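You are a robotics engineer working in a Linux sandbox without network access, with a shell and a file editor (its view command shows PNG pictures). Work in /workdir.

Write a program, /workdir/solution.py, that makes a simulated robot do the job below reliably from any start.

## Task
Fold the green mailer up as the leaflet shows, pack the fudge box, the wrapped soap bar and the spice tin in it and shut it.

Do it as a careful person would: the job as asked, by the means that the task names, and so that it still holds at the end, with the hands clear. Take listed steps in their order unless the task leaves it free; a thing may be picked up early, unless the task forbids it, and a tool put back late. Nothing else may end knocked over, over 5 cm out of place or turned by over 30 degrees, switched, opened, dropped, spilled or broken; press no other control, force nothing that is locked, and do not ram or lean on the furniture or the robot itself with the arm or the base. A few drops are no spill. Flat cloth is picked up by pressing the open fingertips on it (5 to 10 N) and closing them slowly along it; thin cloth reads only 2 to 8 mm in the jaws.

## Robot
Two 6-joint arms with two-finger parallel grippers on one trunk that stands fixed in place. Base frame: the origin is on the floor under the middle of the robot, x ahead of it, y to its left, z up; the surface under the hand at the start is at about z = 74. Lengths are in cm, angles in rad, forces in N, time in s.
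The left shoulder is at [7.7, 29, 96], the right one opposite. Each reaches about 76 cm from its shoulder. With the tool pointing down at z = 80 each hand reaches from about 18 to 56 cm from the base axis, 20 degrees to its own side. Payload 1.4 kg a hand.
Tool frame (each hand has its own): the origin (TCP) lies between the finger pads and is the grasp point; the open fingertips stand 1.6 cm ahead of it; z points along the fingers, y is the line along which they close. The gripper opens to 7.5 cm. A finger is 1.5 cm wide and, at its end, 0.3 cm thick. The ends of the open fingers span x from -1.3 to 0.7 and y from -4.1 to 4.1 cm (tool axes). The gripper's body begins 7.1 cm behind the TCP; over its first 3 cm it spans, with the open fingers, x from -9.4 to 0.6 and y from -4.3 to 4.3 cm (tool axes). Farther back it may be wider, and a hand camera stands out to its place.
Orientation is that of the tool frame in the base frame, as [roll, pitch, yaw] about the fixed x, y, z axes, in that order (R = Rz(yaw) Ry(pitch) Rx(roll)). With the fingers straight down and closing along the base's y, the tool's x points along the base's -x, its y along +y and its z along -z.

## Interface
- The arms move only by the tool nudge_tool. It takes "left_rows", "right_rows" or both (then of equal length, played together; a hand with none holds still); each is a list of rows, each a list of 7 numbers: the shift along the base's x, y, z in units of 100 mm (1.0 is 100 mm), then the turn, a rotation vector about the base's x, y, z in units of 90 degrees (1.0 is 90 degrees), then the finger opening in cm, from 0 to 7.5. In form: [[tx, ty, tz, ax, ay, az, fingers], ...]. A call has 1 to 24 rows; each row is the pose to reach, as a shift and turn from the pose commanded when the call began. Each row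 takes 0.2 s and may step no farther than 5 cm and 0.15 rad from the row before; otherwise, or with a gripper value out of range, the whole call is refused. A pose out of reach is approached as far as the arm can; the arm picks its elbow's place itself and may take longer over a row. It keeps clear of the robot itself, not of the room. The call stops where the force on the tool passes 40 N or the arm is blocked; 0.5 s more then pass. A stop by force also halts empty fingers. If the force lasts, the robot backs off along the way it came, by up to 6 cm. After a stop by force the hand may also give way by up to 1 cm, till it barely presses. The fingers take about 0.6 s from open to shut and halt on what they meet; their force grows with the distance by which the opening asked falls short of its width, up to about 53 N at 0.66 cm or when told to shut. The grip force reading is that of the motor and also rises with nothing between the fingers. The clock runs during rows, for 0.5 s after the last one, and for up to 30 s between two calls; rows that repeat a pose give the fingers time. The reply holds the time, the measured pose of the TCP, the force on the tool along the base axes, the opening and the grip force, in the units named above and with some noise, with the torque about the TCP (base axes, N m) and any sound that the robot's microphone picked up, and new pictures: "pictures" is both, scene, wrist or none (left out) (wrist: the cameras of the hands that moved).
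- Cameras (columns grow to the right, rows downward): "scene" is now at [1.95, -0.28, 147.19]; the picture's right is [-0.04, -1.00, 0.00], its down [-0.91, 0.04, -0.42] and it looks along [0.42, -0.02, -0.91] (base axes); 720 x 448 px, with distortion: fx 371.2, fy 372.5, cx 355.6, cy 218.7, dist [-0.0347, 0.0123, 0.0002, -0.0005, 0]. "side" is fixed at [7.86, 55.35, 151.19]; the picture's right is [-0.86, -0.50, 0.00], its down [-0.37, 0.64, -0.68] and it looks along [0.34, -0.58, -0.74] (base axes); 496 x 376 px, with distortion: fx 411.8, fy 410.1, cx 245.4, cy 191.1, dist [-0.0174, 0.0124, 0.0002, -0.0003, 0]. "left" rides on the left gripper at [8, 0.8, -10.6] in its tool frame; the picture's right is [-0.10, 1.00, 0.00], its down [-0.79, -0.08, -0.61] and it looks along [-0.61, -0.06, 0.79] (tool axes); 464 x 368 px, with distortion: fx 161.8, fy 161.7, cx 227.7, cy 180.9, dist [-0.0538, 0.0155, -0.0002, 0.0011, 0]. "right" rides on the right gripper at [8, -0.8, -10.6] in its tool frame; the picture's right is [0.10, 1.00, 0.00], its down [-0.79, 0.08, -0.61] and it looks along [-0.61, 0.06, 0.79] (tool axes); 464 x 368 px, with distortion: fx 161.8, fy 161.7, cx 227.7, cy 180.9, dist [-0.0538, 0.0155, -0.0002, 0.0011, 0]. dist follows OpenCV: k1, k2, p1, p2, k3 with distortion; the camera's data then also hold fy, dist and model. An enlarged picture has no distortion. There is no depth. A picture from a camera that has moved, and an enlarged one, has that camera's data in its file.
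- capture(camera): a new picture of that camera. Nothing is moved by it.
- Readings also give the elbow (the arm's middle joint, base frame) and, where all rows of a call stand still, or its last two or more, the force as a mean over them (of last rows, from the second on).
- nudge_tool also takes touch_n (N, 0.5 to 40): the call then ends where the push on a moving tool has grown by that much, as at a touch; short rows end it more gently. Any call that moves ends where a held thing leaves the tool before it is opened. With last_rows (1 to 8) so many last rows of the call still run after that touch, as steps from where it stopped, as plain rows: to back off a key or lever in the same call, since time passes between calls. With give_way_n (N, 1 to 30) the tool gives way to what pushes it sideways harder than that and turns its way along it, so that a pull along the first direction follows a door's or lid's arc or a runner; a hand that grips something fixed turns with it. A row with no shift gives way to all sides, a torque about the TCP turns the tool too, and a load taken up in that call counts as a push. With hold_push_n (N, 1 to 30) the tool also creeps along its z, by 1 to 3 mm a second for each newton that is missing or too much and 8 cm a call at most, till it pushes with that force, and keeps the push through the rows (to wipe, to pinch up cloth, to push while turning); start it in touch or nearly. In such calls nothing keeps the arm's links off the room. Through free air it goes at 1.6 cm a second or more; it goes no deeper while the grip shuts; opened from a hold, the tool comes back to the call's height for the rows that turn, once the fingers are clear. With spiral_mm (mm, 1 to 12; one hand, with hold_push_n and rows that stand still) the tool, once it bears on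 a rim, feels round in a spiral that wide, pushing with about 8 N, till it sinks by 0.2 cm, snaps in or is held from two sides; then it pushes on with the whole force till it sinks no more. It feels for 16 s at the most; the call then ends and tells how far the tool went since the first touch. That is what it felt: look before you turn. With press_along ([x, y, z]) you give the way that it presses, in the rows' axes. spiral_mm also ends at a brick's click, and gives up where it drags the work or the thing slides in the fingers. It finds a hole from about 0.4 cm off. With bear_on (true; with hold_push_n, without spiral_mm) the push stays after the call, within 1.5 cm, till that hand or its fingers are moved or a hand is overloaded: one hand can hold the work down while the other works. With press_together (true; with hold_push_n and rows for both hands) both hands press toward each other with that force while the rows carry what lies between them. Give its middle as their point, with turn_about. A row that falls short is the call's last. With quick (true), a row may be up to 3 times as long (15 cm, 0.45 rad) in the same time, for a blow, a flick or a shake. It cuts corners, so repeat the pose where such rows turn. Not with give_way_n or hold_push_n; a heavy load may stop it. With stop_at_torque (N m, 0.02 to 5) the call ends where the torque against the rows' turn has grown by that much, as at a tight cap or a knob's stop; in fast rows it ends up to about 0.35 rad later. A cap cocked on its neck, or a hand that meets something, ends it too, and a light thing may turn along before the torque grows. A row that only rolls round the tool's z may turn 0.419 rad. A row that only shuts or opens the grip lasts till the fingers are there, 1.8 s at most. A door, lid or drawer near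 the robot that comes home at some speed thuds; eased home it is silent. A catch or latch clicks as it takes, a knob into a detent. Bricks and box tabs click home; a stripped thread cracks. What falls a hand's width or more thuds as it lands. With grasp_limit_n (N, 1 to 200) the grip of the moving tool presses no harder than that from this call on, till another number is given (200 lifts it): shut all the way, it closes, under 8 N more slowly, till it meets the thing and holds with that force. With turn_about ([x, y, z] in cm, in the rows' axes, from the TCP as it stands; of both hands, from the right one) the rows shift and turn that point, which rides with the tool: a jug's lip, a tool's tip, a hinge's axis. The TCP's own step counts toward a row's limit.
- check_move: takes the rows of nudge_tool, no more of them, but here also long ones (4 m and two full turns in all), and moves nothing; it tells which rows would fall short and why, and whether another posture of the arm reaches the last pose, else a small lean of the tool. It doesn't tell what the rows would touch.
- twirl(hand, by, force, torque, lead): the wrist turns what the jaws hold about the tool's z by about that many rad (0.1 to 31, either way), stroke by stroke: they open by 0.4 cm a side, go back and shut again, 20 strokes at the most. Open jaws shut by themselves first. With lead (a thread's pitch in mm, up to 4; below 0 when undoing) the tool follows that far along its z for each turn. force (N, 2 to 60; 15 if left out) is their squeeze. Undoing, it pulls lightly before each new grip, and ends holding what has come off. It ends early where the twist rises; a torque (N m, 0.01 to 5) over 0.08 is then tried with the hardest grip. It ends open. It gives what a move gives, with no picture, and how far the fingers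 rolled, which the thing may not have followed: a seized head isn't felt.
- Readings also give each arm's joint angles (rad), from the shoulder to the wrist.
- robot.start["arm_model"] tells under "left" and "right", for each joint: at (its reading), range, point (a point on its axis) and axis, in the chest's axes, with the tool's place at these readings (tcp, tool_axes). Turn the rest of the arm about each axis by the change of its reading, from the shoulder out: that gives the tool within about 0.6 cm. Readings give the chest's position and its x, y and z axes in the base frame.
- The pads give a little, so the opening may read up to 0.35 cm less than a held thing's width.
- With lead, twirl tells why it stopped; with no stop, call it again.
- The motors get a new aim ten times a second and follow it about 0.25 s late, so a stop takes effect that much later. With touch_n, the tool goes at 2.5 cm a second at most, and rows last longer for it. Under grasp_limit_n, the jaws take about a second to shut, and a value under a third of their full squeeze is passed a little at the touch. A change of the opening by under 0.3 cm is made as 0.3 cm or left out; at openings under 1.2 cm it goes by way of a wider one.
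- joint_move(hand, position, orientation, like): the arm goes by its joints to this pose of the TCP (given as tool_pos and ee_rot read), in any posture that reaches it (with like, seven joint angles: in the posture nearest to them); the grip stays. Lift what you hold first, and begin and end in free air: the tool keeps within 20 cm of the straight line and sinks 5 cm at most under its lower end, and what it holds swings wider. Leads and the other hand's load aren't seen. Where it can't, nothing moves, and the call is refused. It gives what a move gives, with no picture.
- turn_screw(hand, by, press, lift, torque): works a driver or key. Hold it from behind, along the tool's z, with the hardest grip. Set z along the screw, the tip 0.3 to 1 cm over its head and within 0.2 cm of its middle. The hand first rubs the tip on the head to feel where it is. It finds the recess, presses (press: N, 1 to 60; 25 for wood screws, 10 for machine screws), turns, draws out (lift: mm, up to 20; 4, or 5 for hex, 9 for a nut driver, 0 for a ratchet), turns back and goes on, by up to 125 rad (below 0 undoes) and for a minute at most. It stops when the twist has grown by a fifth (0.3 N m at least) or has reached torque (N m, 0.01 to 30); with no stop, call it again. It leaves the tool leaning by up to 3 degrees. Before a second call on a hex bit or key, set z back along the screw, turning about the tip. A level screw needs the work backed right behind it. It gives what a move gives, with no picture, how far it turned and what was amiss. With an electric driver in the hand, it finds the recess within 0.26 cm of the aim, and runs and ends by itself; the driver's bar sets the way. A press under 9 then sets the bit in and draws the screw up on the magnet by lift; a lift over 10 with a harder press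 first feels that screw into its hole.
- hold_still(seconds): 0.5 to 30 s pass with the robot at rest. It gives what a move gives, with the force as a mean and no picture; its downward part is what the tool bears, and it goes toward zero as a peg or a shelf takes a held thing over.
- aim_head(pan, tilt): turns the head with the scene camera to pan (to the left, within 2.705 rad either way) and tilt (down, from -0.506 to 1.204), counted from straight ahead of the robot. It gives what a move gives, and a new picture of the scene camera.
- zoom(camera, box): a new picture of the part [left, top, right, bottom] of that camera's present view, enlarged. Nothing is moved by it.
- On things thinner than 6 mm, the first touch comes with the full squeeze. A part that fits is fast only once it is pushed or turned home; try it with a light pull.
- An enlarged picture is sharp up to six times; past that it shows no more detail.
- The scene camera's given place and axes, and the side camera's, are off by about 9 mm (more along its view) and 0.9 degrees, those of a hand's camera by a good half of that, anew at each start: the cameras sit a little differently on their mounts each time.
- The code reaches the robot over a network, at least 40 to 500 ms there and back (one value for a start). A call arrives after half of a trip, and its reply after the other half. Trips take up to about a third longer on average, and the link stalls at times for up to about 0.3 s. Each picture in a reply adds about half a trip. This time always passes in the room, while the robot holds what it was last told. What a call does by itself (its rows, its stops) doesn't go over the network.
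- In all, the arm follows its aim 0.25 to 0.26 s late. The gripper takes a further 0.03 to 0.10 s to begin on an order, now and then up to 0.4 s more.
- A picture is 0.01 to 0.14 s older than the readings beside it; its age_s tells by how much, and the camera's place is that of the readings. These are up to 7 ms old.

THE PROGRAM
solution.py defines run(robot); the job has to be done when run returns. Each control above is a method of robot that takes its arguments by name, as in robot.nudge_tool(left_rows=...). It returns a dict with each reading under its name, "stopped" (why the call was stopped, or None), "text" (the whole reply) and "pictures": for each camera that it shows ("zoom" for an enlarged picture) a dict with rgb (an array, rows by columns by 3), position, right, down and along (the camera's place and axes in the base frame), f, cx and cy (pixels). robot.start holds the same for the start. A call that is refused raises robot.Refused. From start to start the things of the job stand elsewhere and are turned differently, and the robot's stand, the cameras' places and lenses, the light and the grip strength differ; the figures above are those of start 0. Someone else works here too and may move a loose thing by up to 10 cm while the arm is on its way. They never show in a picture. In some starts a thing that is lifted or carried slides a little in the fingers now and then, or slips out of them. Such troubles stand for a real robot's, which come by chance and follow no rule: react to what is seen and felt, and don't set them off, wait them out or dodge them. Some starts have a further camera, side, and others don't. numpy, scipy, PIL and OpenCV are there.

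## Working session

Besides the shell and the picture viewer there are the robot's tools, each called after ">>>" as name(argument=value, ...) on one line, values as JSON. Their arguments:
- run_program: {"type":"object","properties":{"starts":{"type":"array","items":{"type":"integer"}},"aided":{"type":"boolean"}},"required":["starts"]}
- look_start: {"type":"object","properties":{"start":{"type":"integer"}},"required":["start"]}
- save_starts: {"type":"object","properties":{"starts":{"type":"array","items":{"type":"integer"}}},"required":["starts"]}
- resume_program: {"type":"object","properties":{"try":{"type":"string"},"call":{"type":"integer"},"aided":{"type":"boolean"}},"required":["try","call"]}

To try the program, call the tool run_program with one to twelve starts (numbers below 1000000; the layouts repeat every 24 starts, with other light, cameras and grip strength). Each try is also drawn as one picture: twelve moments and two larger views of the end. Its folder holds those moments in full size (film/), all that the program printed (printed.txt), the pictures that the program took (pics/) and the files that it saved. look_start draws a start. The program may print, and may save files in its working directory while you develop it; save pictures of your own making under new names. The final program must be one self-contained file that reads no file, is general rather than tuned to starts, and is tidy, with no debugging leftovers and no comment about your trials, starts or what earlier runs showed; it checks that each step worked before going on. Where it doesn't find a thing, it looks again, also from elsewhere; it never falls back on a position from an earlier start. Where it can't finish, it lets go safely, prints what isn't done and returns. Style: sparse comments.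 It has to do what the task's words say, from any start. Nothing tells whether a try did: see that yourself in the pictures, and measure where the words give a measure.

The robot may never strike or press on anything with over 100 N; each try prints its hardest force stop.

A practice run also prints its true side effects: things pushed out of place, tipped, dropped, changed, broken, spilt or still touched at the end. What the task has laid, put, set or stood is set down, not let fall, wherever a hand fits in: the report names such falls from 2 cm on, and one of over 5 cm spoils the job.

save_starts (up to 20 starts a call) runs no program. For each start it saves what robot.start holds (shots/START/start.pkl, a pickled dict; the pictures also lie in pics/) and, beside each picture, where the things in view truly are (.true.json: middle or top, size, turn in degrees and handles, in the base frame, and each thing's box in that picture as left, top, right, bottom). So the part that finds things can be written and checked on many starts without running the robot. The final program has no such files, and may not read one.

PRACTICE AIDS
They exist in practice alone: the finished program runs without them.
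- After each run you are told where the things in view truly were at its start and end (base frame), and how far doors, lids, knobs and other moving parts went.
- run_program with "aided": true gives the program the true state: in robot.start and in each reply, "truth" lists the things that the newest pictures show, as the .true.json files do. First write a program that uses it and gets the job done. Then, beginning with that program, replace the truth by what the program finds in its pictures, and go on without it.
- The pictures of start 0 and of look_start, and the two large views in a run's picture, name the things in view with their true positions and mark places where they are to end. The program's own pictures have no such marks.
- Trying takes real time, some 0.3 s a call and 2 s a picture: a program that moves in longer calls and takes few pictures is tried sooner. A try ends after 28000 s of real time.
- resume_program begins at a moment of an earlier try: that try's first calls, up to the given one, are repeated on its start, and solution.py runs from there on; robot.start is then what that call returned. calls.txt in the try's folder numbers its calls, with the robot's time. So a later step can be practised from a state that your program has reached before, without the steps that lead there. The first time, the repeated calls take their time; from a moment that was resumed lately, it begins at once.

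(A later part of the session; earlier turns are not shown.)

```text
truly, parts that move: green mailer right lid wing turns from 90 (shut) to 0 (open) degrees: 0 at the start, -2.7 to 143.6 on the way, 89 at the end; green mailer right back ear turns from 90 (shut) to 0 (open) degrees: 0 at the start, -23 to 157.2 on the way, 89.5 at the end; green mailer right front ear turns from 90 (shut) to 0 (open) degrees: -0 at the start, -77.1 to 172 on the way, 89.5 at the end; green mailer front wall turns from 90 (shut) to 0 (open) degrees: 0 at the start, 0 to 160.9 on the way, 89.1 at the end; green mailer right inner wall turns from 90 (shut) to 0 (open) degrees: 0 at the start, 0 to 135.4 on the way, 90 at the end; green mailer right wall top turns from 90 (shut) to 0 (open) degrees: 0 at the start, -1.9 to 92.7 on the way, 89.4 at the end; green mailer right outer wall turns from 90 (shut) to 0 (open) degrees: -0 at the start, -6.1 to 98.7 on the way, 89.6 at the end; green mailer lid turns from 90 (shut) to 0 (open) degrees: -0 at the start, -3.5 to 91.2 on the way, 91.2 at the end
pack was stopped: stopped in row 6 (right hand): the held thing left the tool; the commanded pose is now the measured one
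FINISHED
steps 1 2 3 4 5 6 7 8 9 11 12 13 14 15 15 16 18 19 20 21 t 1028

start 417: the program ran to its end; ended at 104 s after 67 calls; force stops 1, the hardest at 40 N; side effects: none; picture: runs/124_start417/film.png
truly, at the start (base frame, cm): green mailer middle [45.4, 0.7, 74.1], turned -94.0 degrees; fudge box middle [42.2, -37.2, 75.0], turned -56.0 degrees; green mailer inside top [45.8, 0.7, 74.3], turned -94.0 degrees; wrapped soap bar middle [55.5, -39.1, 75.0], turned -107.0 degrees; spice tin middle [45.6, 28.2, 75.0], turned -89.0 degrees; green mailer left inner wall middle [47.0, 20.3, 74.1], turned to 0.0 degrees (shut 90.0, open 0.0); green mailer left wall top middle [46.7, 16.9, 74.1], turned to 0.0 degrees (shut 90.0, open 0.0); green mailer left front ear middle [37.8, 13.3, 74.1], turned to -0.0 degrees (shut 90.0, open 0.0); green mailer left outer wall middle [46.4, 13.6, 74.1], turned to -0.0 degrees (shut 90.0, open 0.0)
truly, at the end (base frame, cm): green mailer middle [29.8, -31.7, 93.8], turned -87.0 degrees; fudge box middle [42.2, -37.2, 75.0], turned -56.0 degrees; green mailer inside top [30.2, -31.7, 93.9], turned -87.0 degrees; wrapped soap bar middle [55.5, -39.1, 75.0], turned -107.0 degrees; spice tin middle [45.6, 28.2, 75.0], turned -89.0 degrees; green mailer right outer wall middle [30.4, -44.3, 96.7], turned to 0.0 degrees (shut 90.0, open 0.0); green mailer right front ear middle [22.0, -43.3, 98.5], turned to 0.0 degrees (shut 90.0, open 0.0); green mailer right wall top middle [30.5, -47.6, 97.5], turned to 0.0 degrees (shut 90.0, open 0.0); green mailer right inner wall middle [30.6, -50.8, 98.2], turned to -0.0 degrees (shut 90.0, open 0.0); green mailer front wall middle [21.4, -31.6, 95.8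], turned to 0.1 degrees (shut 90.0, open 0.0); green mailer right back ear middle [38.6, -43.5, 94.5], turned to 0.0 degrees (shut 90.0, open 0.0); green mailer back wall middle [38.3, -31.8, 91.8], turned to -0.2 degrees (shut 90.0, open 0.0); green mailer right lid wing middle [47.1, -42.6, 92.3], turned to 0.0 degrees (shut 90.0, open 0.0); green mailer left front ear middle [20.9, -20.0, 93.1], turned to 0.0 degrees (shut 90.0, open 0.0); green mailer left outer wall middle [29.2, -19.2, 90.9], turned to 0.0 degrees (shut 90.0, open 0.0); green mailer lid middle [46.6, -31.9, 89.8], turned to 0.2 degrees (shut 90.0, open 0.0)
truly, parts that move: green mailer left inner wall turns from 90 (shut) to 0 (open) degrees: 0 at the start, 0 to 0 on the way, 0 at the end; green mailer left wall top turns from 90 (shut) to 0 (open) degrees: 0 at the start, 0 to 0 on the way, 0 at the end; green mailer left front ear turns from 90 (shut) to 0 (open) degrees: -0 at the start, -0 to -0 on the way, 0 at the end; green mailer left outer wall turns from 90 (shut) to 0 (open) degrees: -0 at the start, -0 to 0.1 on the way, 0 at the end; green mailer right inner wall turns from 90 (shut) to 0 (open) degrees: 0 at the start, 0 to 0 on the way, -0 at the end; green mailer right wall top turns from 90 (shut) to 0 (open) degrees: 0 at the start, 0 to 0 on the way, 0 at the end; green mailer right front ear turns from 90 (shut) to 0 (open) degrees: -0 at the start, -0 to -0 on the way, 0 at the end; green mailer right outer wall turns from 90 (shut) to 0 (open) degrees: -0 at the start, -0 to -0 on the way, 0 at the end
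raise_inner_walls was stopped: stopped in row 2 (right hand): the force on the tool passed its limit at 40 N (the readings are from after the stop); the command
NOT FINISHED the mailer isn't seen standing on its base
steps 1 t 104

start 408: the program ran to its end; ended at 1094 s after 515 calls; force stops 0; side effects: none; picture: runs/124_start408/film.png
truly, at the start (base frame, cm): green mailer middle [34.6, 8.0, 74.1], turned -55.0 degrees; fudge box middle [31.2, -31.0, 75.0], turned -99.0 degrees; green mailer inside top [34.9, 8.2, 74.3], turned -55.0 degrees; wrapped soap bar middle [42.9, -33.5, 75.0], turned -107.0 degrees; spice tin middle [35.7, 29.9, 75.0], turned -105.0 degrees; green mailer left outer wall middle [27.2, 18.5, 74.1], turned to -0.0 degrees (shut 90.0, open 0.0); green mailer left back ear middle [34.7, 22.7, 74.1], turned to 0.0 degrees (shut 90.0, open 0.0); green mailer left wall top middle [25.2, 21.3, 74.1], turned to 0.0 degrees (shut 90.0, open 0.0); green mailer back wall middle [41.7, 13.0, 74.1], turned to -0.0 degrees (shut 90.0, open 0.0); green mailer left front ear middle [20.7, 12.8, 74.1], turned to -0.0 degrees (shut 90.0, open 0.0); green mailer front wall middle [27.5, 3.0, 74.1], turned to 0.0 degrees (shut 90.0, open 0.0); green mailer right front ear middle [34.5, -6.8, 74.1], turned to -0.0 degrees (shut 90.0, open 0.0); green mailer left inner wall middle [23.3, 24.0, 74.1], turned to 0.0 degrees (shut 90.0, open 0.0); green mailer right inner wall middle [45.9, -8.1, 74.1], turned to 0.0 degrees (shut 90.0, open 0.0); green mailer right wall top middle [44.0, -5.3, 74.1], turned to 0.0 degrees (shut 90.0, open 0.0); green mailer left lid wing middle [42.4, 26.9, 74.1], turned to 0.0 degrees (shut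 90.0, open 0.0)
truly, at the end (base frame, cm): green mailer middle [40.4, -0.6, 74.1], turned -87.0 degrees; fudge box middle [40.5, -5.8, 75.3], turned -176.0 degrees; green mailer inside top [40.8, -0.5, 74.3], turned -87.0 degrees; wrapped soap bar middle [40.2, 4.4, 75.3], turned -175.0 degrees; spice tin middle [40.5, -0.5, 75.3], turned 173.0 degrees; green mailer right wall top middle [40.8, -10.1, 80.3], turned to 74.7 degrees (shut 90.0, open 0.0); green mailer right front ear middle [37.6, -10.2, 77.1], turned to 89.5 degrees (shut 90.0, open 0.0); green mailer left wall top middle [39.9, 8.9, 80.3], turned to 80.1 degrees (shut 90.0, open 0.0); green mailer right outer wall middle [40.8, -10.4, 77.2], turned to 89.7 degrees (shut 90.0, open 0.0); green mailer left front ear middle [36.7, 8.8, 77.1], turned to 89.5 degrees (shut 90.0, open 0.0); green mailer right inner wall middle [40.8, -9.7, 77.4], turned to 104.4 degrees (shut 90.0, open 0.0); green mailer right lid wing middle [40.8, -9.3, 77.8], turned to 89.0 degrees (shut 90.0, open 0.0); green mailer left outer wall middle [39.9, 9.3, 77.2], turned to 89.6 degrees (shut 90.0, open 0.0); green mailer left inner wall middle [39.9, 8.6, 77.4], turned to 99.1 degrees (shut 90.0, open 0.0); green mailer left lid wing middle [40.0, 8.2, 77.8], turned to 89.0 degrees (shut 90.0, open 0.0); green mailer right back ear middle [43.9, -9.9, 77.0], turned to 89.5 degrees (shut 90.0, open 0.0)
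truly, parts that move: green mailer left outer wall turns from 90 (shut) to 0 (open) degrees: -0 at the start, -6.9 to 91.6 on the way, 89.6 at the end; green mailer left back ear turns from 90 (shut) to 0 (open) degrees: 0 at the start, -22 to 161.2 on the way, 89.5 at the end; green mailer left wall top turns from 90 (shut) to 0 (open) degrees: 0 at the start, -2 to 82 on the way, 80.1 at the end; green mailer back wall turns from 90 (shut) to 0 (open) degrees: -0 at the start, -0 to 147.1 on the way, 91.2 at the end; green mailer left front ear turns from 90 (shut) to 0 (open) degrees: -0 at the start, -62.8 to 172 on the way, 89.5 at the end; green mailer front wall turns from 90 (shut) to 0 (open) degrees: 0 at the start, 0 to 157.4 on the way, 89.2 at the end; green mailer right front ear turns from 90 (shut) to 0 (open) degrees: -0 at the start, -62.8 to 172 on the way, 89.5 at the end; green mailer left inner wall turns from 90 (shut) to 0 (open) degrees: 0 at the start, 0 to 133.5 on the way, 99.1 at the end
FINISHED
steps 1 2 3 4 5 6 7 8 9 11 12 13 14 15 16 18 19 20 21 t 1093

start 402: the program ran to its end; ended at 1182 s after 580 calls; force stops 0; side effects: none; picture: runs/124_start402/film.png
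truly, at the start (base frame, cm): green mailer middle [39.8, -7.0, 74.1], turned -65.0 degrees; fudge box middle [34.7, -40.4, 75.0], turned -102.0 degrees; green mailer inside top [40.2, -6.8, 74.3], turned -65.0 degrees; wrapped soap bar middle [46.1, -44.0, 75.0], turned -94.0 degrees; spice tin middle [44.9, 22.7, 75.0], turned -115.0 degrees; green mailer right front ear middle [37.2, -21.5, 74.1], turned to -0.0 degrees (shut 90.0, open 0.0); green mailer left front ear middle [27.0, 0.2, 74.1], turned to -0.0 degrees (shut 90.0, open 0.0); green mailer left wall top middle [32.9, 7.7, 74.1], turned to 0.0 degrees (shut 90.0, open 0.0); green mailer left outer wall middle [34.3, 4.7, 74.1], turned to -0.0 degrees (shut 90.0, open 0.0); green mailer left inner wall middle [31.4, 10.7, 74.1], turned to 0.0 degrees (shut 90.0, open 0.0); green mailer front wall middle [32.0, -10.7, 74.1], turned to 0.0 degrees (shut 90.0, open 0.0); green mailer right outer wall middle [45.3, -18.6, 74.1], turned to -0.0 degrees (shut 90.0, open 0.0); green mailer right wall top middle [46.8, -21.7, 74.1], turned to 0.0 degrees (shut 90.0, open 0.0); green mailer right inner wall middle [48.2, -24.7, 74.1], turned to 0.0 degrees (shut 90.0, open 0.0); green mailer left back ear middle [42.4, 7.5, 74.1], turned to 0.0 degrees (shut 90.0, open 0.0); green mailer back wall middle [47.7, -3.3, 74.1], turned to -0.0 degrees (shut 90.0, open 0.0)
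truly, at the end (base frame, cm): green mailer middle [40.8, 0.0, 74.1], turned -90.0 degrees; fudge box middle [40.6, -5.9, 75.3], turned 2.0 degrees; green mailer inside top [41.2, 0.0, 74.3], turned -90.0 degrees; wrapped soap bar middle [40.9, 5.1, 75.3], turned 5.0 degrees; spice tin middle [40.7, -0.5, 75.3], turned 151.0 degrees; green mailer right wall top middle [40.9, -9.5, 80.3], turned to 79.9 degrees (shut 90.0, open 0.0); green mailer left wall top middle [40.7, 9.5, 80.3], turned to 88.4 degrees (shut 90.0, open 0.0); green mailer right front ear middle [37.7, -9.5, 77.1], turned to 89.5 degrees (shut 90.0, open 0.0); green mailer left front ear middle [37.5, 9.5, 77.1], turned to 89.5 degrees (shut 90.0, open 0.0); green mailer right outer wall middle [40.9, -9.8, 77.2], turned to 89.6 degrees (shut 90.0, open 0.0); green mailer left outer wall middle [40.7, 9.9, 77.2], turned to 89.5 degrees (shut 90.0, open 0.0); green mailer right inner wall middle [40.9, -9.1, 77.4], turned to 99.3 degrees (shut 90.0, open 0.0); green mailer right lid wing middle [40.9, -8.7, 77.8], turned to 89.8 degrees (shut 90.0, open 0.0); green mailer left inner wall middle [40.7, 9.1, 77.3], turned to 91.0 degrees (shut 90.0, open 0.0); green mailer left lid wing middle [40.8, 8.7, 77.8], turned to 89.0 degrees (shut 90.0, open 0.0); green mailer right back ear middle [44.0, -9.5, 77.0], turned to 89.5 degrees (shut 90.0, open 0.0)
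truly, parts that move: green mailer right front ear turns from 90 (shut) to 0 (open) degrees: -0 at the start, -77.8 to 172 on the way, 89.5 at the end; green mailer left front ear turns from 90 (shut) to 0 (open) degrees: -0 at the start, -77.8 to 172 on the way, 89.5 at the end; green mailer left wall top turns from 90 (shut) to 0 (open) degrees: 0 at the start, -2.4 to 90.6 on the way, 88.4 at the end; green mailer left outer wall turns from 90 (shut) to 0 (open) degrees: -0 at the start, -5.3 to 91.5 on the way, 89.5 at the end; green mailer left inner wall turns from 90 (shut) to 0 (open) degrees: 0 at the start, 0 to 138.2 on the way, 91 at the end; green mailer front wall turns from 90 (shut) to 0 (open) degrees: 0 at the start, 0 to 161.1 on the way, 89.2 at the end; green mailer right outer wall turns from 90 (shut) to 0 (open) degrees: -0 at the start, -3.8 to 99.7 on the way, 89.6 at the end; green mailer right wall top turns from 90 (shut) to 0 (open) degrees: 0 at the start, -2 to 84.5 on the way, 79.9 at the end
pack was stopped: the good isn't in the fingers
close_lid was stopped: the flap doesn't go in
FINISHED
steps 1 2 3 4 5 6 7 8 9 11 12 13 14 14 15 16 18 19 20 21 21 22 22 t 1182

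start 410: the program ran to its end; ended at 1046 s after 512 calls; force stops 0; side effects: none; picture: runs/124_start410/film.png
truly, at the start (base frame, cm): green mailer middle [38.6, 1.6, 74.1], turned -86.0 degrees; fudge box middle [34.6, -25.5, 75.0], turned -60.0 degrees; green mailer inside top [39.0, 1.6, 74.3], turned -86.0 degrees; wrapped soap bar middle [48.0, -25.0, 75.0], turned -90.0 degrees; spice tin middle [44.6, 35.1, 75.0], turned -100.0 degrees; green mailer left front ear middle [29.2, 12.9, 74.1], turned to -0.0 degrees (shut 90.0, open 0.0); green mailer left outer wall middle [37.6, 14.4, 74.1], turned to -0.0 degrees (shut 90.0, open 0.0); green mailer front wall middle [30.0, 0.9, 74.1], turned to 0.0 degrees (shut 90.0, open 0.0); green mailer left wall top middle [37.4, 17.8, 74.1], turned to 0.0 degrees (shut 90.0, open 0.0); green mailer left inner wall middle [37.1, 21.1, 74.1], turned to 0.0 degrees (shut 90.0, open 0.0); green mailer left back ear middle [46.3, 14.2, 74.1], turned to 0.0 degrees (shut 90.0, open 0.0); green mailer back wall middle [47.3, 2.2, 74.1], turned to -0.0 degrees (shut 90.0, open 0.0); green mailer right front ear middle [31.0, -11.0, 74.1], turned to -0.0 degrees (shut 90.0, open 0.0); green mailer right outer wall middle [39.6, -11.3, 74.1], turned to -0.0 degrees (shut 90.0, open 0.0); green mailer left lid wing middle [55.1, 13.8, 74.1], turned to 0.0 degrees (shut 90.0, open 0.0); green mailer lid middle [55.8, 2.9, 74.1], turned to -0.0 degrees (shut 90.0, open 0.0)
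truly, at the end (base frame, cm): green mailer middle [41.6, 2.1, 74.1], turned -90.0 degrees; fudge box middle [41.5, -3.6, 75.3], turned 2.0 degrees; green mailer inside top [42.0, 2.1, 74.3], turned -90.0 degrees; wrapped soap bar middle [40.5, 6.9, 75.3], turned -178.0 degrees; spice tin middle [41.1, 1.9, 75.3], turned 164.0 degrees; green mailer left wall top middle [41.6, 11.6, 80.3], turned to 81.1 degrees (shut 90.0, open 0.0); green mailer left front ear middle [38.4, 11.6, 77.1], turned to 89.5 degrees (shut 90.0, open 0.0); green mailer left outer wall middle [41.6, 12.0, 77.2], turned to 89.6 degrees (shut 90.0, open 0.0); green mailer left inner wall middle [41.6, 11.2, 77.4], turned to 98.1 degrees (shut 90.0, open 0.0); green mailer left lid wing middle [41.6, 10.8, 77.8], turned to 89.0 degrees (shut 90.0, open 0.0); green mailer left back ear middle [44.6, 11.6, 77.0], turned to 89.5 degrees (shut 90.0, open 0.0); green mailer right wall top middle [41.7, -7.4, 80.3], turned to 79.2 degrees (shut 90.0, open 0.0); green mailer right front ear middle [38.5, -7.4, 77.1], turned to 89.5 degrees (shut 90.0, open 0.0); green mailer right outer wall middle [41.7, -7.7, 77.2], turned to 89.6 degrees (shut 90.0, open 0.0); green mailer right inner wall middle [41.7, -7.0, 77.4], turned to 100.0 degrees (shut 90.0, open 0.0); green mailer right lid wing middle [41.7, -6.6, 77.8], turned to 89.0 degrees (shut 90.0, open 0.0)
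truly, parts that move: green mailer left front ear turns from 90 (shut) to 0 (open) degrees: -0 at the start, -75.8 to 172 on the way, 89.5 at the end; green mailer left outer wall turns from 90 (shut) to 0 (open) degrees: -0 at the start, -5.6 to 91.5 on the way, 89.6 at the end; green mailer front wall turns from 90 (shut) to 0 (open) degrees: 0 at the start, 0 to 160.6 on the way, 89.2 at the end; green mailer left wall top turns from 90 (shut) to 0 (open) degrees: 0 at the start, -2.3 to 82.8 on the way, 81.1 at the end; green mailer left inner wall turns from 90 (shut) to 0 (open) degrees: 0 at the start, 0 to 137.2 on the way, 98.1 at the end; green mailer left back ear turns from 90 (shut) to 0 (open) degrees: 0 at the start, -24 to 155.7 on the way, 89.5 at the end; green mailer back wall turns from 90 (shut) to 0 (open) degrees: -0 at the start, -0 to 147.8 on the way, 91.2 at the end; green mailer right front ear turns from 90 (shut) to 0 (open) degrees: -0 at the start, -75.8 to 172 on the way, 89.5 at the end
close_lid was stopped: the flap doesn't go in
FINISHED
steps 1 2 3 4 5 6 7 8 9 11 12 13 14 15 16 18 19 20 21 21 t 1046

start 413: the program ran to its end; ended at 1057 s after 545 calls; force stops 0; side effects: none; picture: runs/124_start413/film.png
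truly, at the start (base frame, cm): green mailer middle [46.4, -3.9, 74.1], turned -71.0 degrees; fudge box middle [41.4, -41.9, 75.0], turned -70.0 degrees; green mailer inside top [46.7, -3.7, 74.3], turned -71.0 degrees; wrapped soap bar middle [53.1, -41.6, 75.0], turned -89.0 degrees; spice tin middle [50.2, 20.1, 75.0], turned -77.0 degrees; green mailer left inner wall middle [40.0, 14.7, 74.1], turned to 0.0 degrees (shut 90.0, open 0.0); green mailer left wall top middle [41.1, 11.5, 74.1], turned to 0.0 degrees (shut 90.0, open 0.0); green mailer left outer wall middle [42.2, 8.3, 74.1], turned to -0.0 degrees (shut 90.0, open 0.0); green mailer left front ear middle [34.4, 4.7, 74.1], turned to -0.0 degrees (shut 90.0, open 0.0); green mailer left back ear middle [50.6, 10.3, 74.1], turned to 0.0 degrees (shut 90.0, open 0.0)
truly, at the end (base frame, cm): green mailer middle [41.7, 0.2, 74.1], turned -87.0 degrees; fudge box middle [41.8, -5.5, 75.3], turned 5.0 degrees; green mailer inside top [42.1, 0.2, 74.3], turned -87.0 degrees; wrapped soap bar middle [41.4, 5.1, 75.3], turned 6.0 degrees; spice tin middle [41.6, -0.3, 75.3], turned -43.0 degrees; green mailer left wall top middle [41.2, 9.7, 80.2], turned to 90.8 degrees (shut 90.0, open 0.0); green mailer right wall top middle [42.2, -9.3, 80.3], turned to 86.7 degrees (shut 90.0, open 0.0); green mailer left front ear middle [38.0, 9.6, 77.1], turned to 89.5 degrees (shut 90.0, open 0.0); green mailer right front ear middle [39.0, -9.4, 77.1], turned to 89.5 degrees (shut 90.0, open 0.0); green mailer left outer wall middle [41.2, 10.1, 77.2], turned to 89.6 degrees (shut 90.0, open 0.0); green mailer left inner wall middle [41.2, 9.4, 77.2], turned to 88.6 degrees (shut 90.0, open 0.0); green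 mailer right outer wall middle [42.2, -9.6, 77.2], turned to 89.6 degrees (shut 90.0, open 0.0); green mailer left lid wing middle [41.3, 9.0, 77.8], turned to 89.0 degrees (shut 90.0, open 0.0); green mailer right inner wall middle [42.2, -8.9, 77.3], turned to 92.6 degrees (shut 90.0, open 0.0); green mailer right lid wing middle [42.2, -8.5, 77.8], turned to 89.0 degrees (shut 90.0, open 0.0); green mailer left back ear middle [44.3, 9.9, 77.0], turned to 89.5 degrees (shut 90.0, open 0.0)
truly, parts that move: green mailer left inner wall turns from 90 (shut) to 0 (open) degrees: 0 at the start, 0 to 134.7 on the way, 88.6 at the end; green mailer left wall top turns from 90 (shut) to 0 (open) degrees: 0 at the start, -2 to 92.7 on the way, 90.8 at the end; green mailer left outer wall turns from 90 (shut) to 0 (open) degrees: -0 at the start, -2.1 to 98.9 on the way, 89.6 at the end; green mailer left front ear turns from 90 (shut) to 0 (open) degrees: -0 at the start, -77.9 to 172 on the way, 89.5 at the end; green mailer left back ear turns from 90 (shut) to 0 (open) degrees: 0 at the start, -23.1 to 161.8 on the way, 89.5 at the end; green mailer right front ear turns from 90 (shut) to 0 (open) degrees: -0 at the start, -77.9 to 172 on the way, 89.5 at the end; green mailer right inner wall turns from 90 (shut) to 0 (open) degrees: 0 at the start, 0 to 139.8 on the way, 92.6 at the end; green mailer right wall top turns from 90 (shut) to 0 (open) degrees: 0 at the start, -1.9 to 87.8 on the way, 86.7 at the end
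close_lid was stopped: the flap doesn't go in
FINISHED
steps 1 2 3 4 5 6 7 8 9 11 12 13 14 15 16 18 19 20 21 21 t 1056

start 415: the program ran to its end; ended at 1234 s after 567 calls; force stops 0; side effects: none; picture: runs/124_start415/film.png
truly, at the start (base frame, cm): green mailer middle [36.7, -3.3, 74.1], turned -53.0 degrees; fudge box middle [35.0, -34.4, 75.0], turned -104.0 degrees; green mailer inside top [37.0, -3.1, 74.3], turned -53.0 degrees; wrapped soap bar middle [49.4, -33.0, 75.0], turned -94.0 degrees; spice tin middle [44.8, 30.7, 75.0], turned -104.0 degrees; green mailer left outer wall middle [28.9, 7.0, 74.1], turned to -0.0 degrees (shut 90.0, open 0.0); green mailer left front ear middle [22.6, 1.2, 74.1], turned to -0.0 degrees (shut 90.0, open 0.0); green mailer left wall top middle [26.9, 9.7, 74.1], turned to 0.0 degrees (shut 90.0, open 0.0); green mailer left inner wall middle [24.9, 12.4, 74.1], turned to 0.0 degrees (shut 90.0, open 0.0); green mailer right front ear middle [37.0, -18.1, 74.1], turned to -0.0 degrees (shut 90.0, open 0.0); green mailer left back ear middle [36.3, 11.4, 74.1], turned to 0.0 degrees (shut 90.0, open 0.0); green mailer front wall middle [29.7, -8.5, 74.1], turned to 0.0 degrees (shut 90.0, open 0.0); green mailer right wall top middle [46.4, -16.4, 74.1], turned to 0.0 degrees (shut 90.0, open 0.0); green mailer right outer wall middle [44.4, -13.7, 74.1], turned to -0.0 degrees (shut 90.0, open 0.0); green mailer right inner wall middle [48.4, -19.1, 74.1], turned to 0.0 degrees (shut 90.0, open 0.0); green mailer back wall middle [43.6, 1.9, 74.1], turned to -0.0 degrees (shut 90.0, open 0.0)
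truly, at the end (base frame, cm): green mailer middle [41.4, 0.1, 74.1], turned -88.0 degrees; fudge box middle [41.4, -5.7, 75.3], turned -177.0 degrees; green mailer inside top [41.8, 0.1, 74.3], turned -88.0 degrees; wrapped soap bar middle [41.1, 4.8, 75.3], turned 5.0 degrees; spice tin middle [41.1, -0.2, 75.3], turned 166.0 degrees; green mailer right wall top middle [41.7, -9.4, 80.3], turned to 79.5 degrees (shut 90.0, open 0.0); green mailer left wall top middle [41.1, 9.6, 80.2], turned to 91.5 degrees (shut 90.0, open 0.0); green mailer right front ear middle [38.6, -9.5, 77.1], turned to 89.5 degrees (shut 90.0, open 0.0); green mailer left front ear middle [37.9, 9.5, 77.1], turned to 89.5 degrees (shut 90.0, open 0.0); green mailer right outer wall middle [41.8, -9.8, 77.2], turned to 89.6 degrees (shut 90.0, open 0.0); green mailer left outer wall middle [41.1, 9.9, 77.2], turned to 89.6 degrees (shut 90.0, open 0.0); green mailer right inner wall middle [41.7, -9.1, 77.4], turned to 99.8 degrees (shut 90.0, open 0.0); green mailer right lid wing middle [41.8, -8.7, 77.8], turned to 89.0 degrees (shut 90.0, open 0.0); green mailer left inner wall middle [41.1, 9.2, 77.2], turned to 87.8 degrees (shut 90.0, open 0.0); green mailer left lid wing middle [41.2, 8.8, 77.8], turned to 89.0 degrees (shut 90.0, open 0.0); green mailer left back ear middle [44.2, 9.7, 77.0], turned to 89.5 degrees (shut 90.0, open 0.0)
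truly, parts that move: green mailer left outer wall turns from 90 (shut) to 0 (open) degrees: -0 at the start, -6.3 to 91.8 on the way, 89.6 at the end; green mailer left front ear turns from 90 (shut) to 0 (open) degrees: -0 at the start, -78 to 172 on the way, 89.5 at the end; green mailer left wall top turns from 90 (shut) to 0 (open) degrees: 0 at the start, -2.1 to 92.7 on the way, 91.5 at the end; green mailer left inner wall turns from 90 (shut) to 0 (open) degrees: 0 at the start, 0 to 135 on the way, 87.8 at the end; green mailer right front ear turns from 90 (shut) to 0 (open) degrees: -0 at the start, -78 to 172 on the way, 89.5 at the end; green mailer left back ear turns from 90 (shut) to 0 (open) degrees: 0 at the start, -23.2 to 157.7 on the way, 89.5 at the end; green mailer front wall turns from 90 (shut) to 0 (open) degrees: 0 at the start, 0 to 161.2 on the way, 89.2 at the end; green mailer right wall top turns from 90 (shut) to 0 (open) degrees: 0 at the start, -2.2 to 84.6 on the way, 79.5 at the end
pack was stopped: stopped in row 1 (right hand): the held thing left the tool; the commanded pose is now the measured one
FINISHED
steps 1 2 3 4 5 6 7 8 9 11 11 12 13 14 14 15 16 18 19 20 21 t 1234

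start 421: the program ran to its end; ended at 1139 s after 583 calls; force stops 0; side effects: none; picture: runs/124_start421/film.png
truly, at the start (base frame, cm): green mailer middle [32.8, -8.1, 74.1], turned -122.0 degrees; fudge box middle [32.2, -38.2, 75.0], turned -89.0 degrees; green mailer inside top [33.2, -8.3, 74.3], turned -122.0 degrees; wrapped soap bar middle [42.1, -38.5, 75.0], turned -102.0 degrees; spice tin middle [40.3, 24.0, 75.0], turned -83.0 degrees; green mailer front wall middle [25.5, -3.5, 74.1], turned to 0.0 degrees (shut 90.0, open 0.0); green mailer left front ear middle [32.0, 6.6, 74.1], turned to -0.0 degrees (shut 90.0, open 0.0); green mailer left outer wall middle [39.7, 2.8, 74.1], turned to -0.0 degrees (shut 90.0, open 0.0); green mailer left wall top middle [41.5, 5.7, 74.1], turned to 0.0 degrees (shut 90.0, open 0.0); green mailer right front ear middle [19.2, -13.7, 74.1], turned to -0.0 degrees (shut 90.0, open 0.0); green mailer right back ear middle [33.7, -22.8, 74.1], turned to 0.0 degrees (shut 90.0, open 0.0); green mailer right wall top middle [24.1, -21.9, 74.1], turned to 0.0 degrees (shut 90.0, open 0.0); green mailer right inner wall middle [22.3, -24.7, 74.1], turned to 0.0 degrees (shut 90.0, open 0.0); green mailer right outer wall middle [25.9, -19.0, 74.1], turned to -0.0 degrees (shut 90.0, open 0.0); green mailer back wall middle [40.2, -12.8, 74.1], turned to -0.0 degrees (shut 90.0, open 0.0); green mailer left inner wall middle [43.3, 8.5, 74.1], turned to 0.0 degrees (shut 90.0, open 0.0)
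truly, at the end (base frame, cm): green mailer middle [39.7, -1.1, 74.1], turned -86.0 degrees; fudge box middle [40.0, -6.5, 75.3], turned 7.0 degrees; green mailer inside top [40.1, -1.0, 74.3], turned -86.0 degrees; wrapped soap bar middle [39.1, 3.7, 75.3], turned -171.0 degrees; spice tin middle [39.5, -1.2, 75.3], turned -151.0 degrees; green mailer right wall top middle [40.3, -10.6, 80.3], turned to 84.9 degrees (shut 90.0, open 0.0); green mailer right front ear middle [37.1, -10.8, 77.1], turned to 89.5 degrees (shut 90.0, open 0.0); green mailer right outer wall middle [40.3, -10.9, 77.2], turned to 89.6 degrees (shut 90.0, open 0.0); green mailer right inner wall middle [40.3, -10.2, 77.3], turned to 94.4 degrees (shut 90.0, open 0.0); green mailer right lid wing middle [40.3, -9.8, 77.8], turned to 89.0 degrees (shut 90.0, open 0.0); green mailer left wall top middle [39.1, 8.4, 80.3], turned to 79.4 degrees (shut 90.0, open 0.0); green mailer left front ear middle [35.9, 8.2, 77.1], turned to 89.5 degrees (shut 90.0, open 0.0); green mailer right back ear middle [43.4, -10.4, 77.0], turned to 89.5 degrees (shut 90.0, open 0.0); green mailer left outer wall middle [39.1, 8.8, 77.2], turned to 89.6 degrees (shut 90.0, open 0.0); green mailer left inner wall middle [39.1, 8.1, 77.4], turned to 99.8 degrees (shut 90.0, open 0.0); green mailer left lid wing middle [39.2, 7.7, 77.8], turned to 89.0 degrees (shut 90.0, open 0.0)
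truly, parts that move: green mailer front wall turns from 90 (shut) to 0 (open) degrees: 0 at the start, 0 to 161.2 on the way, 89.2 at the end; green mailer left front ear turns from 90 (shut) to 0 (open) degrees: -0 at the start, -77.9 to 172 on the way, 89.5 at the end; green mailer left outer wall turns from 90 (shut) to 0 (open) degrees: -0 at the start, -6.4 to 90.5 on the way, 89.6 at the end; green mailer left wall top turns from 90 (shut) to 0 (open) degrees: 0 at the start, -2.3 to 81.6 on the way, 79.4 at the end; green mailer right front ear turns from 90 (shut) to 0 (open) degrees: -0 at the start, -77.9 to 172 on the way, 89.5 at the end; green mailer right back ear turns from 90 (shut) to 0 (open) degrees: 0 at the start, -22.2 to 155.8 on the way, 89.5 at the end; green mailer right wall top turns from 90 (shut) to 0 (open) degrees: 0 at the start, -2.5 to 89.7 on the way, 84.9 at the end; green mailer right inner wall turns from 90 (shut) to 0 (open) degrees: 0 at the start, 0 to 135.7 on the way, 94.4 at the end
pack was stopped: stopped in row 1 (right hand): the held thing left the tool; the commanded pose is now the measured one
FINISHED
steps 1 2 3 4 5 6 7 8 9 11 11 12 13 14 15 15 16 18 19 20 21 t 1139

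start 423: the program ran to its end; ended at 1153 s after 541 calls; force stops 0; side effects: none; picture: runs/124_start423/film.png
truly, at the start (base frame, cm): green mailer middle [47.5, -6.1, 74.1], turned -122.0 degrees; fudge box middle [38.4, -37.1, 75.0], turned -124.0 degrees; green mailer inside top [47.9, -6.3, 74.3], turned -122.0 degrees; wrapped soap bar middle [54.5, -35.0, 75.0], turned -76.0 degrees; spice tin middle [50.7, 26.0, 75.0], turned -77.0 degrees; green mailer front wall middle [40.2, -1.5, 74.1], turned to 0.0 degrees (shut 90.0, open 0.0); green mailer right front ear middle [33.9, -11.7, 74.1], turned to -0.0 degrees (shut 90.0, open 0.0); green mailer right inner wall middle [37.1, -22.7, 74.1], turned to 0.0 degrees (shut 90.0, open 0.0); green mailer right wall top middle [38.9, -19.9, 74.1], turned to 0.0 degrees (shut 90.0, open 0.0); green mailer right outer wall middle [40.7, -17.0, 74.1], turned to -0.0 degrees (shut 90.0, open 0.0); green mailer left front ear middle [46.6, 8.6, 74.1], turned to -0.0 degrees (shut 90.0, open 0.0); green mailer right back ear middle [48.4, -20.8, 74.1], turned to 0.0 degrees (shut 90.0, open 0.0); green mailer left outer wall middle [54.4, 4.9, 74.1], turned to -0.0 degrees (shut 90.0, open 0.0); green mailer left wall top middle [56.2, 7.7, 74.1], turned to 0.0 degrees (shut 90.0, open 0.0); green mailer back wall middle [54.9, -10.7, 74.1], turned to -0.0 degrees (shut 90.0, open 0.0); green mailer left inner wall middle [57.9, 10.6, 74.1], turned to 0.0 degrees (shut 90.0, open 0.0)
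truly, at the end (base frame, cm): green mailer middle [41.2, -0.5, 74.1], turned -90.0 degrees; fudge box middle [40.8, -5.8, 75.3], turned -177.0 degrees; green mailer inside top [41.6, -0.5, 74.3], turned -90.0 degrees; wrapped soap bar middle [41.0, 4.3, 75.3], turned 3.0 degrees; spice tin middle [41.0, -1.0, 75.3], turned -171.0 degrees; green mailer right wall top middle [41.2, -10.0, 80.3], turned to 85.0 degrees (shut 90.0, open 0.0); green mailer right front ear middle [38.0, -10.0, 77.1], turned to 89.5 degrees (shut 90.0, open 0.0); green mailer left wall top middle [41.3, 9.0, 80.3], turned to 76.1 degrees (shut 90.0, open 0.0); green mailer right outer wall middle [41.2, -10.3, 77.2], turned to 89.6 degrees (shut 90.0, open 0.0); green mailer left front ear middle [38.1, 9.0, 77.1], turned to 89.5 degrees (shut 90.0, open 0.0); green mailer right inner wall middle [41.2, -9.6, 77.3], turned to 94.3 degrees (shut 90.0, open 0.0); green mailer right lid wing middle [41.3, -9.2, 77.8], turned to 89.0 degrees (shut 90.0, open 0.0); green mailer left outer wall middle [41.3, 9.4, 77.2], turned to 89.7 degrees (shut 90.0, open 0.0); green mailer left inner wall middle [41.3, 8.7, 77.4], turned to 103.0 degrees (shut 90.0, open 0.0); green mailer left lid wing middle [41.3, 8.3, 77.8], turned to 89.0 degrees (shut 90.0, open 0.0); green mailer right back ear middle [44.3, -10.0, 77.0], turned to 89.5 degrees (shut 90.0, open 0.0)
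truly, parts that move: green mailer front wall turns from 90 (shut) to 0 (open) degrees: 0 at the start, 0 to 160.9 on the way, 89.2 at the end; green mailer right front ear turns from 90 (shut) to 0 (open) degrees: -0 at the start, -76.7 to 172 on the way, 89.5 at the end; green mailer right inner wall turns from 90 (shut) to 0 (open) degrees: 0 at the start, 0 to 136 on the way, 94.3 at the end; green mailer right wall top turns from 90 (shut) to 0 (open) degrees: 0 at the start, -2.1 to 87 on the way, 85 at the end; green mailer right outer wall turns from 90 (shut) to 0 (open) degrees: -0 at the start, -4.1 to 91.5 on the way, 89.6 at the end; green mailer left front ear turns from 90 (shut) to 0 (open) degrees: -0 at the start, -76.7 to 172 on the way, 89.5 at the end; green mailer right back ear turns from 90 (shut) to 0 (open) degrees: 0 at the start, -22.8 to 154.3 on the way, 89.5 at the end; green mailer left outer wall turns from 90 (shut) to 0 (open) degrees: -0 at the start, -2.6 to 97 on the way, 89.7 at the end
pack was stopped: the good isn't in the fingers
FINISHED
steps 1 2 3 4 5 6 7 8 9 11 12 13 13 14 15 15 16 18 19 20 21 t 1153

start 405: the program ran to its end; ended at 1206 s after 539 calls; force stops 1, the hardest at 40 N; side effects: none; picture: runs/124_start405/film.png
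truly, at the start (base frame, cm): green mailer middle [41.3, -2.1, 74.1], turned -58.0 degrees; fudge box middle [38.5, -40.0, 75.0], turned -105.0 degrees; green mailer inside top [41.6, -1.9, 74.3], turned -58.0 degrees; wrapped soap bar middle [48.7, -35.6, 75.0], turned -95.0 degrees; spice tin middle [44.3, 28.2, 75.0], turned -93.0 degrees; green mailer left outer wall middle [34.4, 8.8, 74.1], turned to -0.0 degrees (shut 90.0, open 0.0); green mailer left wall top middle [32.6, 11.7, 74.1], turned to 0.0 degrees (shut 90.0, open 0.0); green mailer left inner wall middle [30.8, 14.5, 74.1], turned to 0.0 degrees (shut 90.0, open 0.0); green mailer left front ear middle [27.6, 3.5, 74.1], turned to -0.0 degrees (shut 90.0, open 0.0); green mailer left back ear middle [42.1, 12.6, 74.1], turned to 0.0 degrees (shut 90.0, open 0.0); green mailer right front ear middle [40.4, -16.8, 74.1], turned to -0.0 degrees (shut 90.0, open 0.0); green mailer front wall middle [33.9, -6.7, 74.1], turned to 0.0 degrees (shut 90.0, open 0.0); green mailer back wall middle [48.6, 2.6, 74.1], turned to -0.0 degrees (shut 90.0, open 0.0); green mailer left lid wing middle [50.0, 16.4, 74.1], turned to 0.0 degrees (shut 90.0, open 0.0); green mailer right outer wall middle [48.2, -13.0, 74.1], turned to -0.0 degrees (shut 90.0, open 0.0); green mailer right wall top middle [50.0, -15.8, 74.1], turned to 0.0 degrees (shut 90.0, open 0.0)
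truly, at the end (base frame, cm): green mailer middle [41.1, -2.0, 74.1], turned -90.0 degrees; fudge box middle [41.3, -7.2, 75.3], turned 0.0 degrees; green mailer inside top [41.5, -2.0, 74.3], turned -90.0 degrees; wrapped soap bar middle [41.0, 3.0, 75.3], turned 2.0 degrees; spice tin middle [41.0, -2.0, 75.3], turned 168.0 degrees; green mailer right wall top middle [41.0, -11.6, 80.3], turned to 83.2 degrees (shut 90.0, open 0.0); green mailer right front ear middle [37.9, -11.5, 77.1], turned to 89.5 degrees (shut 90.0, open 0.0); green mailer right outer wall middle [41.0, -11.9, 77.2], turned to 89.6 degrees (shut 90.0, open 0.0); green mailer right inner wall middle [41.0, -11.2, 77.3], turned to 96.1 degrees (shut 90.0, open 0.0); green mailer right lid wing middle [41.1, -10.8, 77.8], turned to 89.0 degrees (shut 90.0, open 0.0); green mailer right back ear middle [44.1, -11.6, 77.0], turned to 89.5 degrees (shut 90.0, open 0.0); green mailer left wall top middle [41.1, 7.5, 80.3], turned to 80.2 degrees (shut 90.0, open 0.0); green mailer left front ear middle [37.9, 7.5, 77.1], turned to 89.5 degrees (shut 90.0, open 0.0); green mailer left outer wall middle [41.1, 7.8, 77.2], turned to 89.6 degrees (shut 90.0, open 0.0); green mailer left inner wall middle [41.1, 7.1, 77.4], turned to 99.1 degrees (shut 90.0, open 0.0); green mailer left lid wing middle [41.2, 6.7, 77.8], turned to 89.0 degrees (shut 90.0, open 0.0)
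truly, parts that move: green mailer left outer wall turns from 90 (shut) to 0 (open) degrees: -0 at the start, -5.5 to 91.2 on the way, 89.6 at the end; green mailer left wall top turns from 90 (shut) to 0 (open) degrees: 0 at the start, -2.2 to 81.6 on the way, 80.2 at the end; green mailer left inner wall turns from 90 (shut) to 0 (open) degrees: 0 at the start, 0 to 135.8 on the way, 99.1 at the end; green mailer left front ear turns from 90 (shut) to 0 (open) degrees: -0 at the start, -77.7 to 172 on the way, 89.5 at the end; green mailer left back ear turns from 90 (shut) to 0 (open) degrees: 0 at the start, -24.1 to 158.1 on the way, 89.5 at the end; green mailer right front ear turns from 90 (shut) to 0 (open) degrees: -0 at the start, -77.7 to 172 on the way, 89.5 at the end; green mailer front wall turns from 90 (shut) to 0 (open) degrees: 0 at the start, 0 to 161.1 on the way, 89.2 at the end; green mailer back wall turns from 90 (shut) to 0 (open) degrees: -0 at the start, -0.1 to 147.9 on the way, 91.2 at the end
raise_inner_walls was stopped: stopped in row 2 (right hand): the force on the tool passed its limit at 40 N (the readings are from after the stop); the command
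FINISHED
steps 1 1 2 3 4 5 6 7 8 9 11 12 13 13 14 15 16 18 19 20 21 t 1206
```

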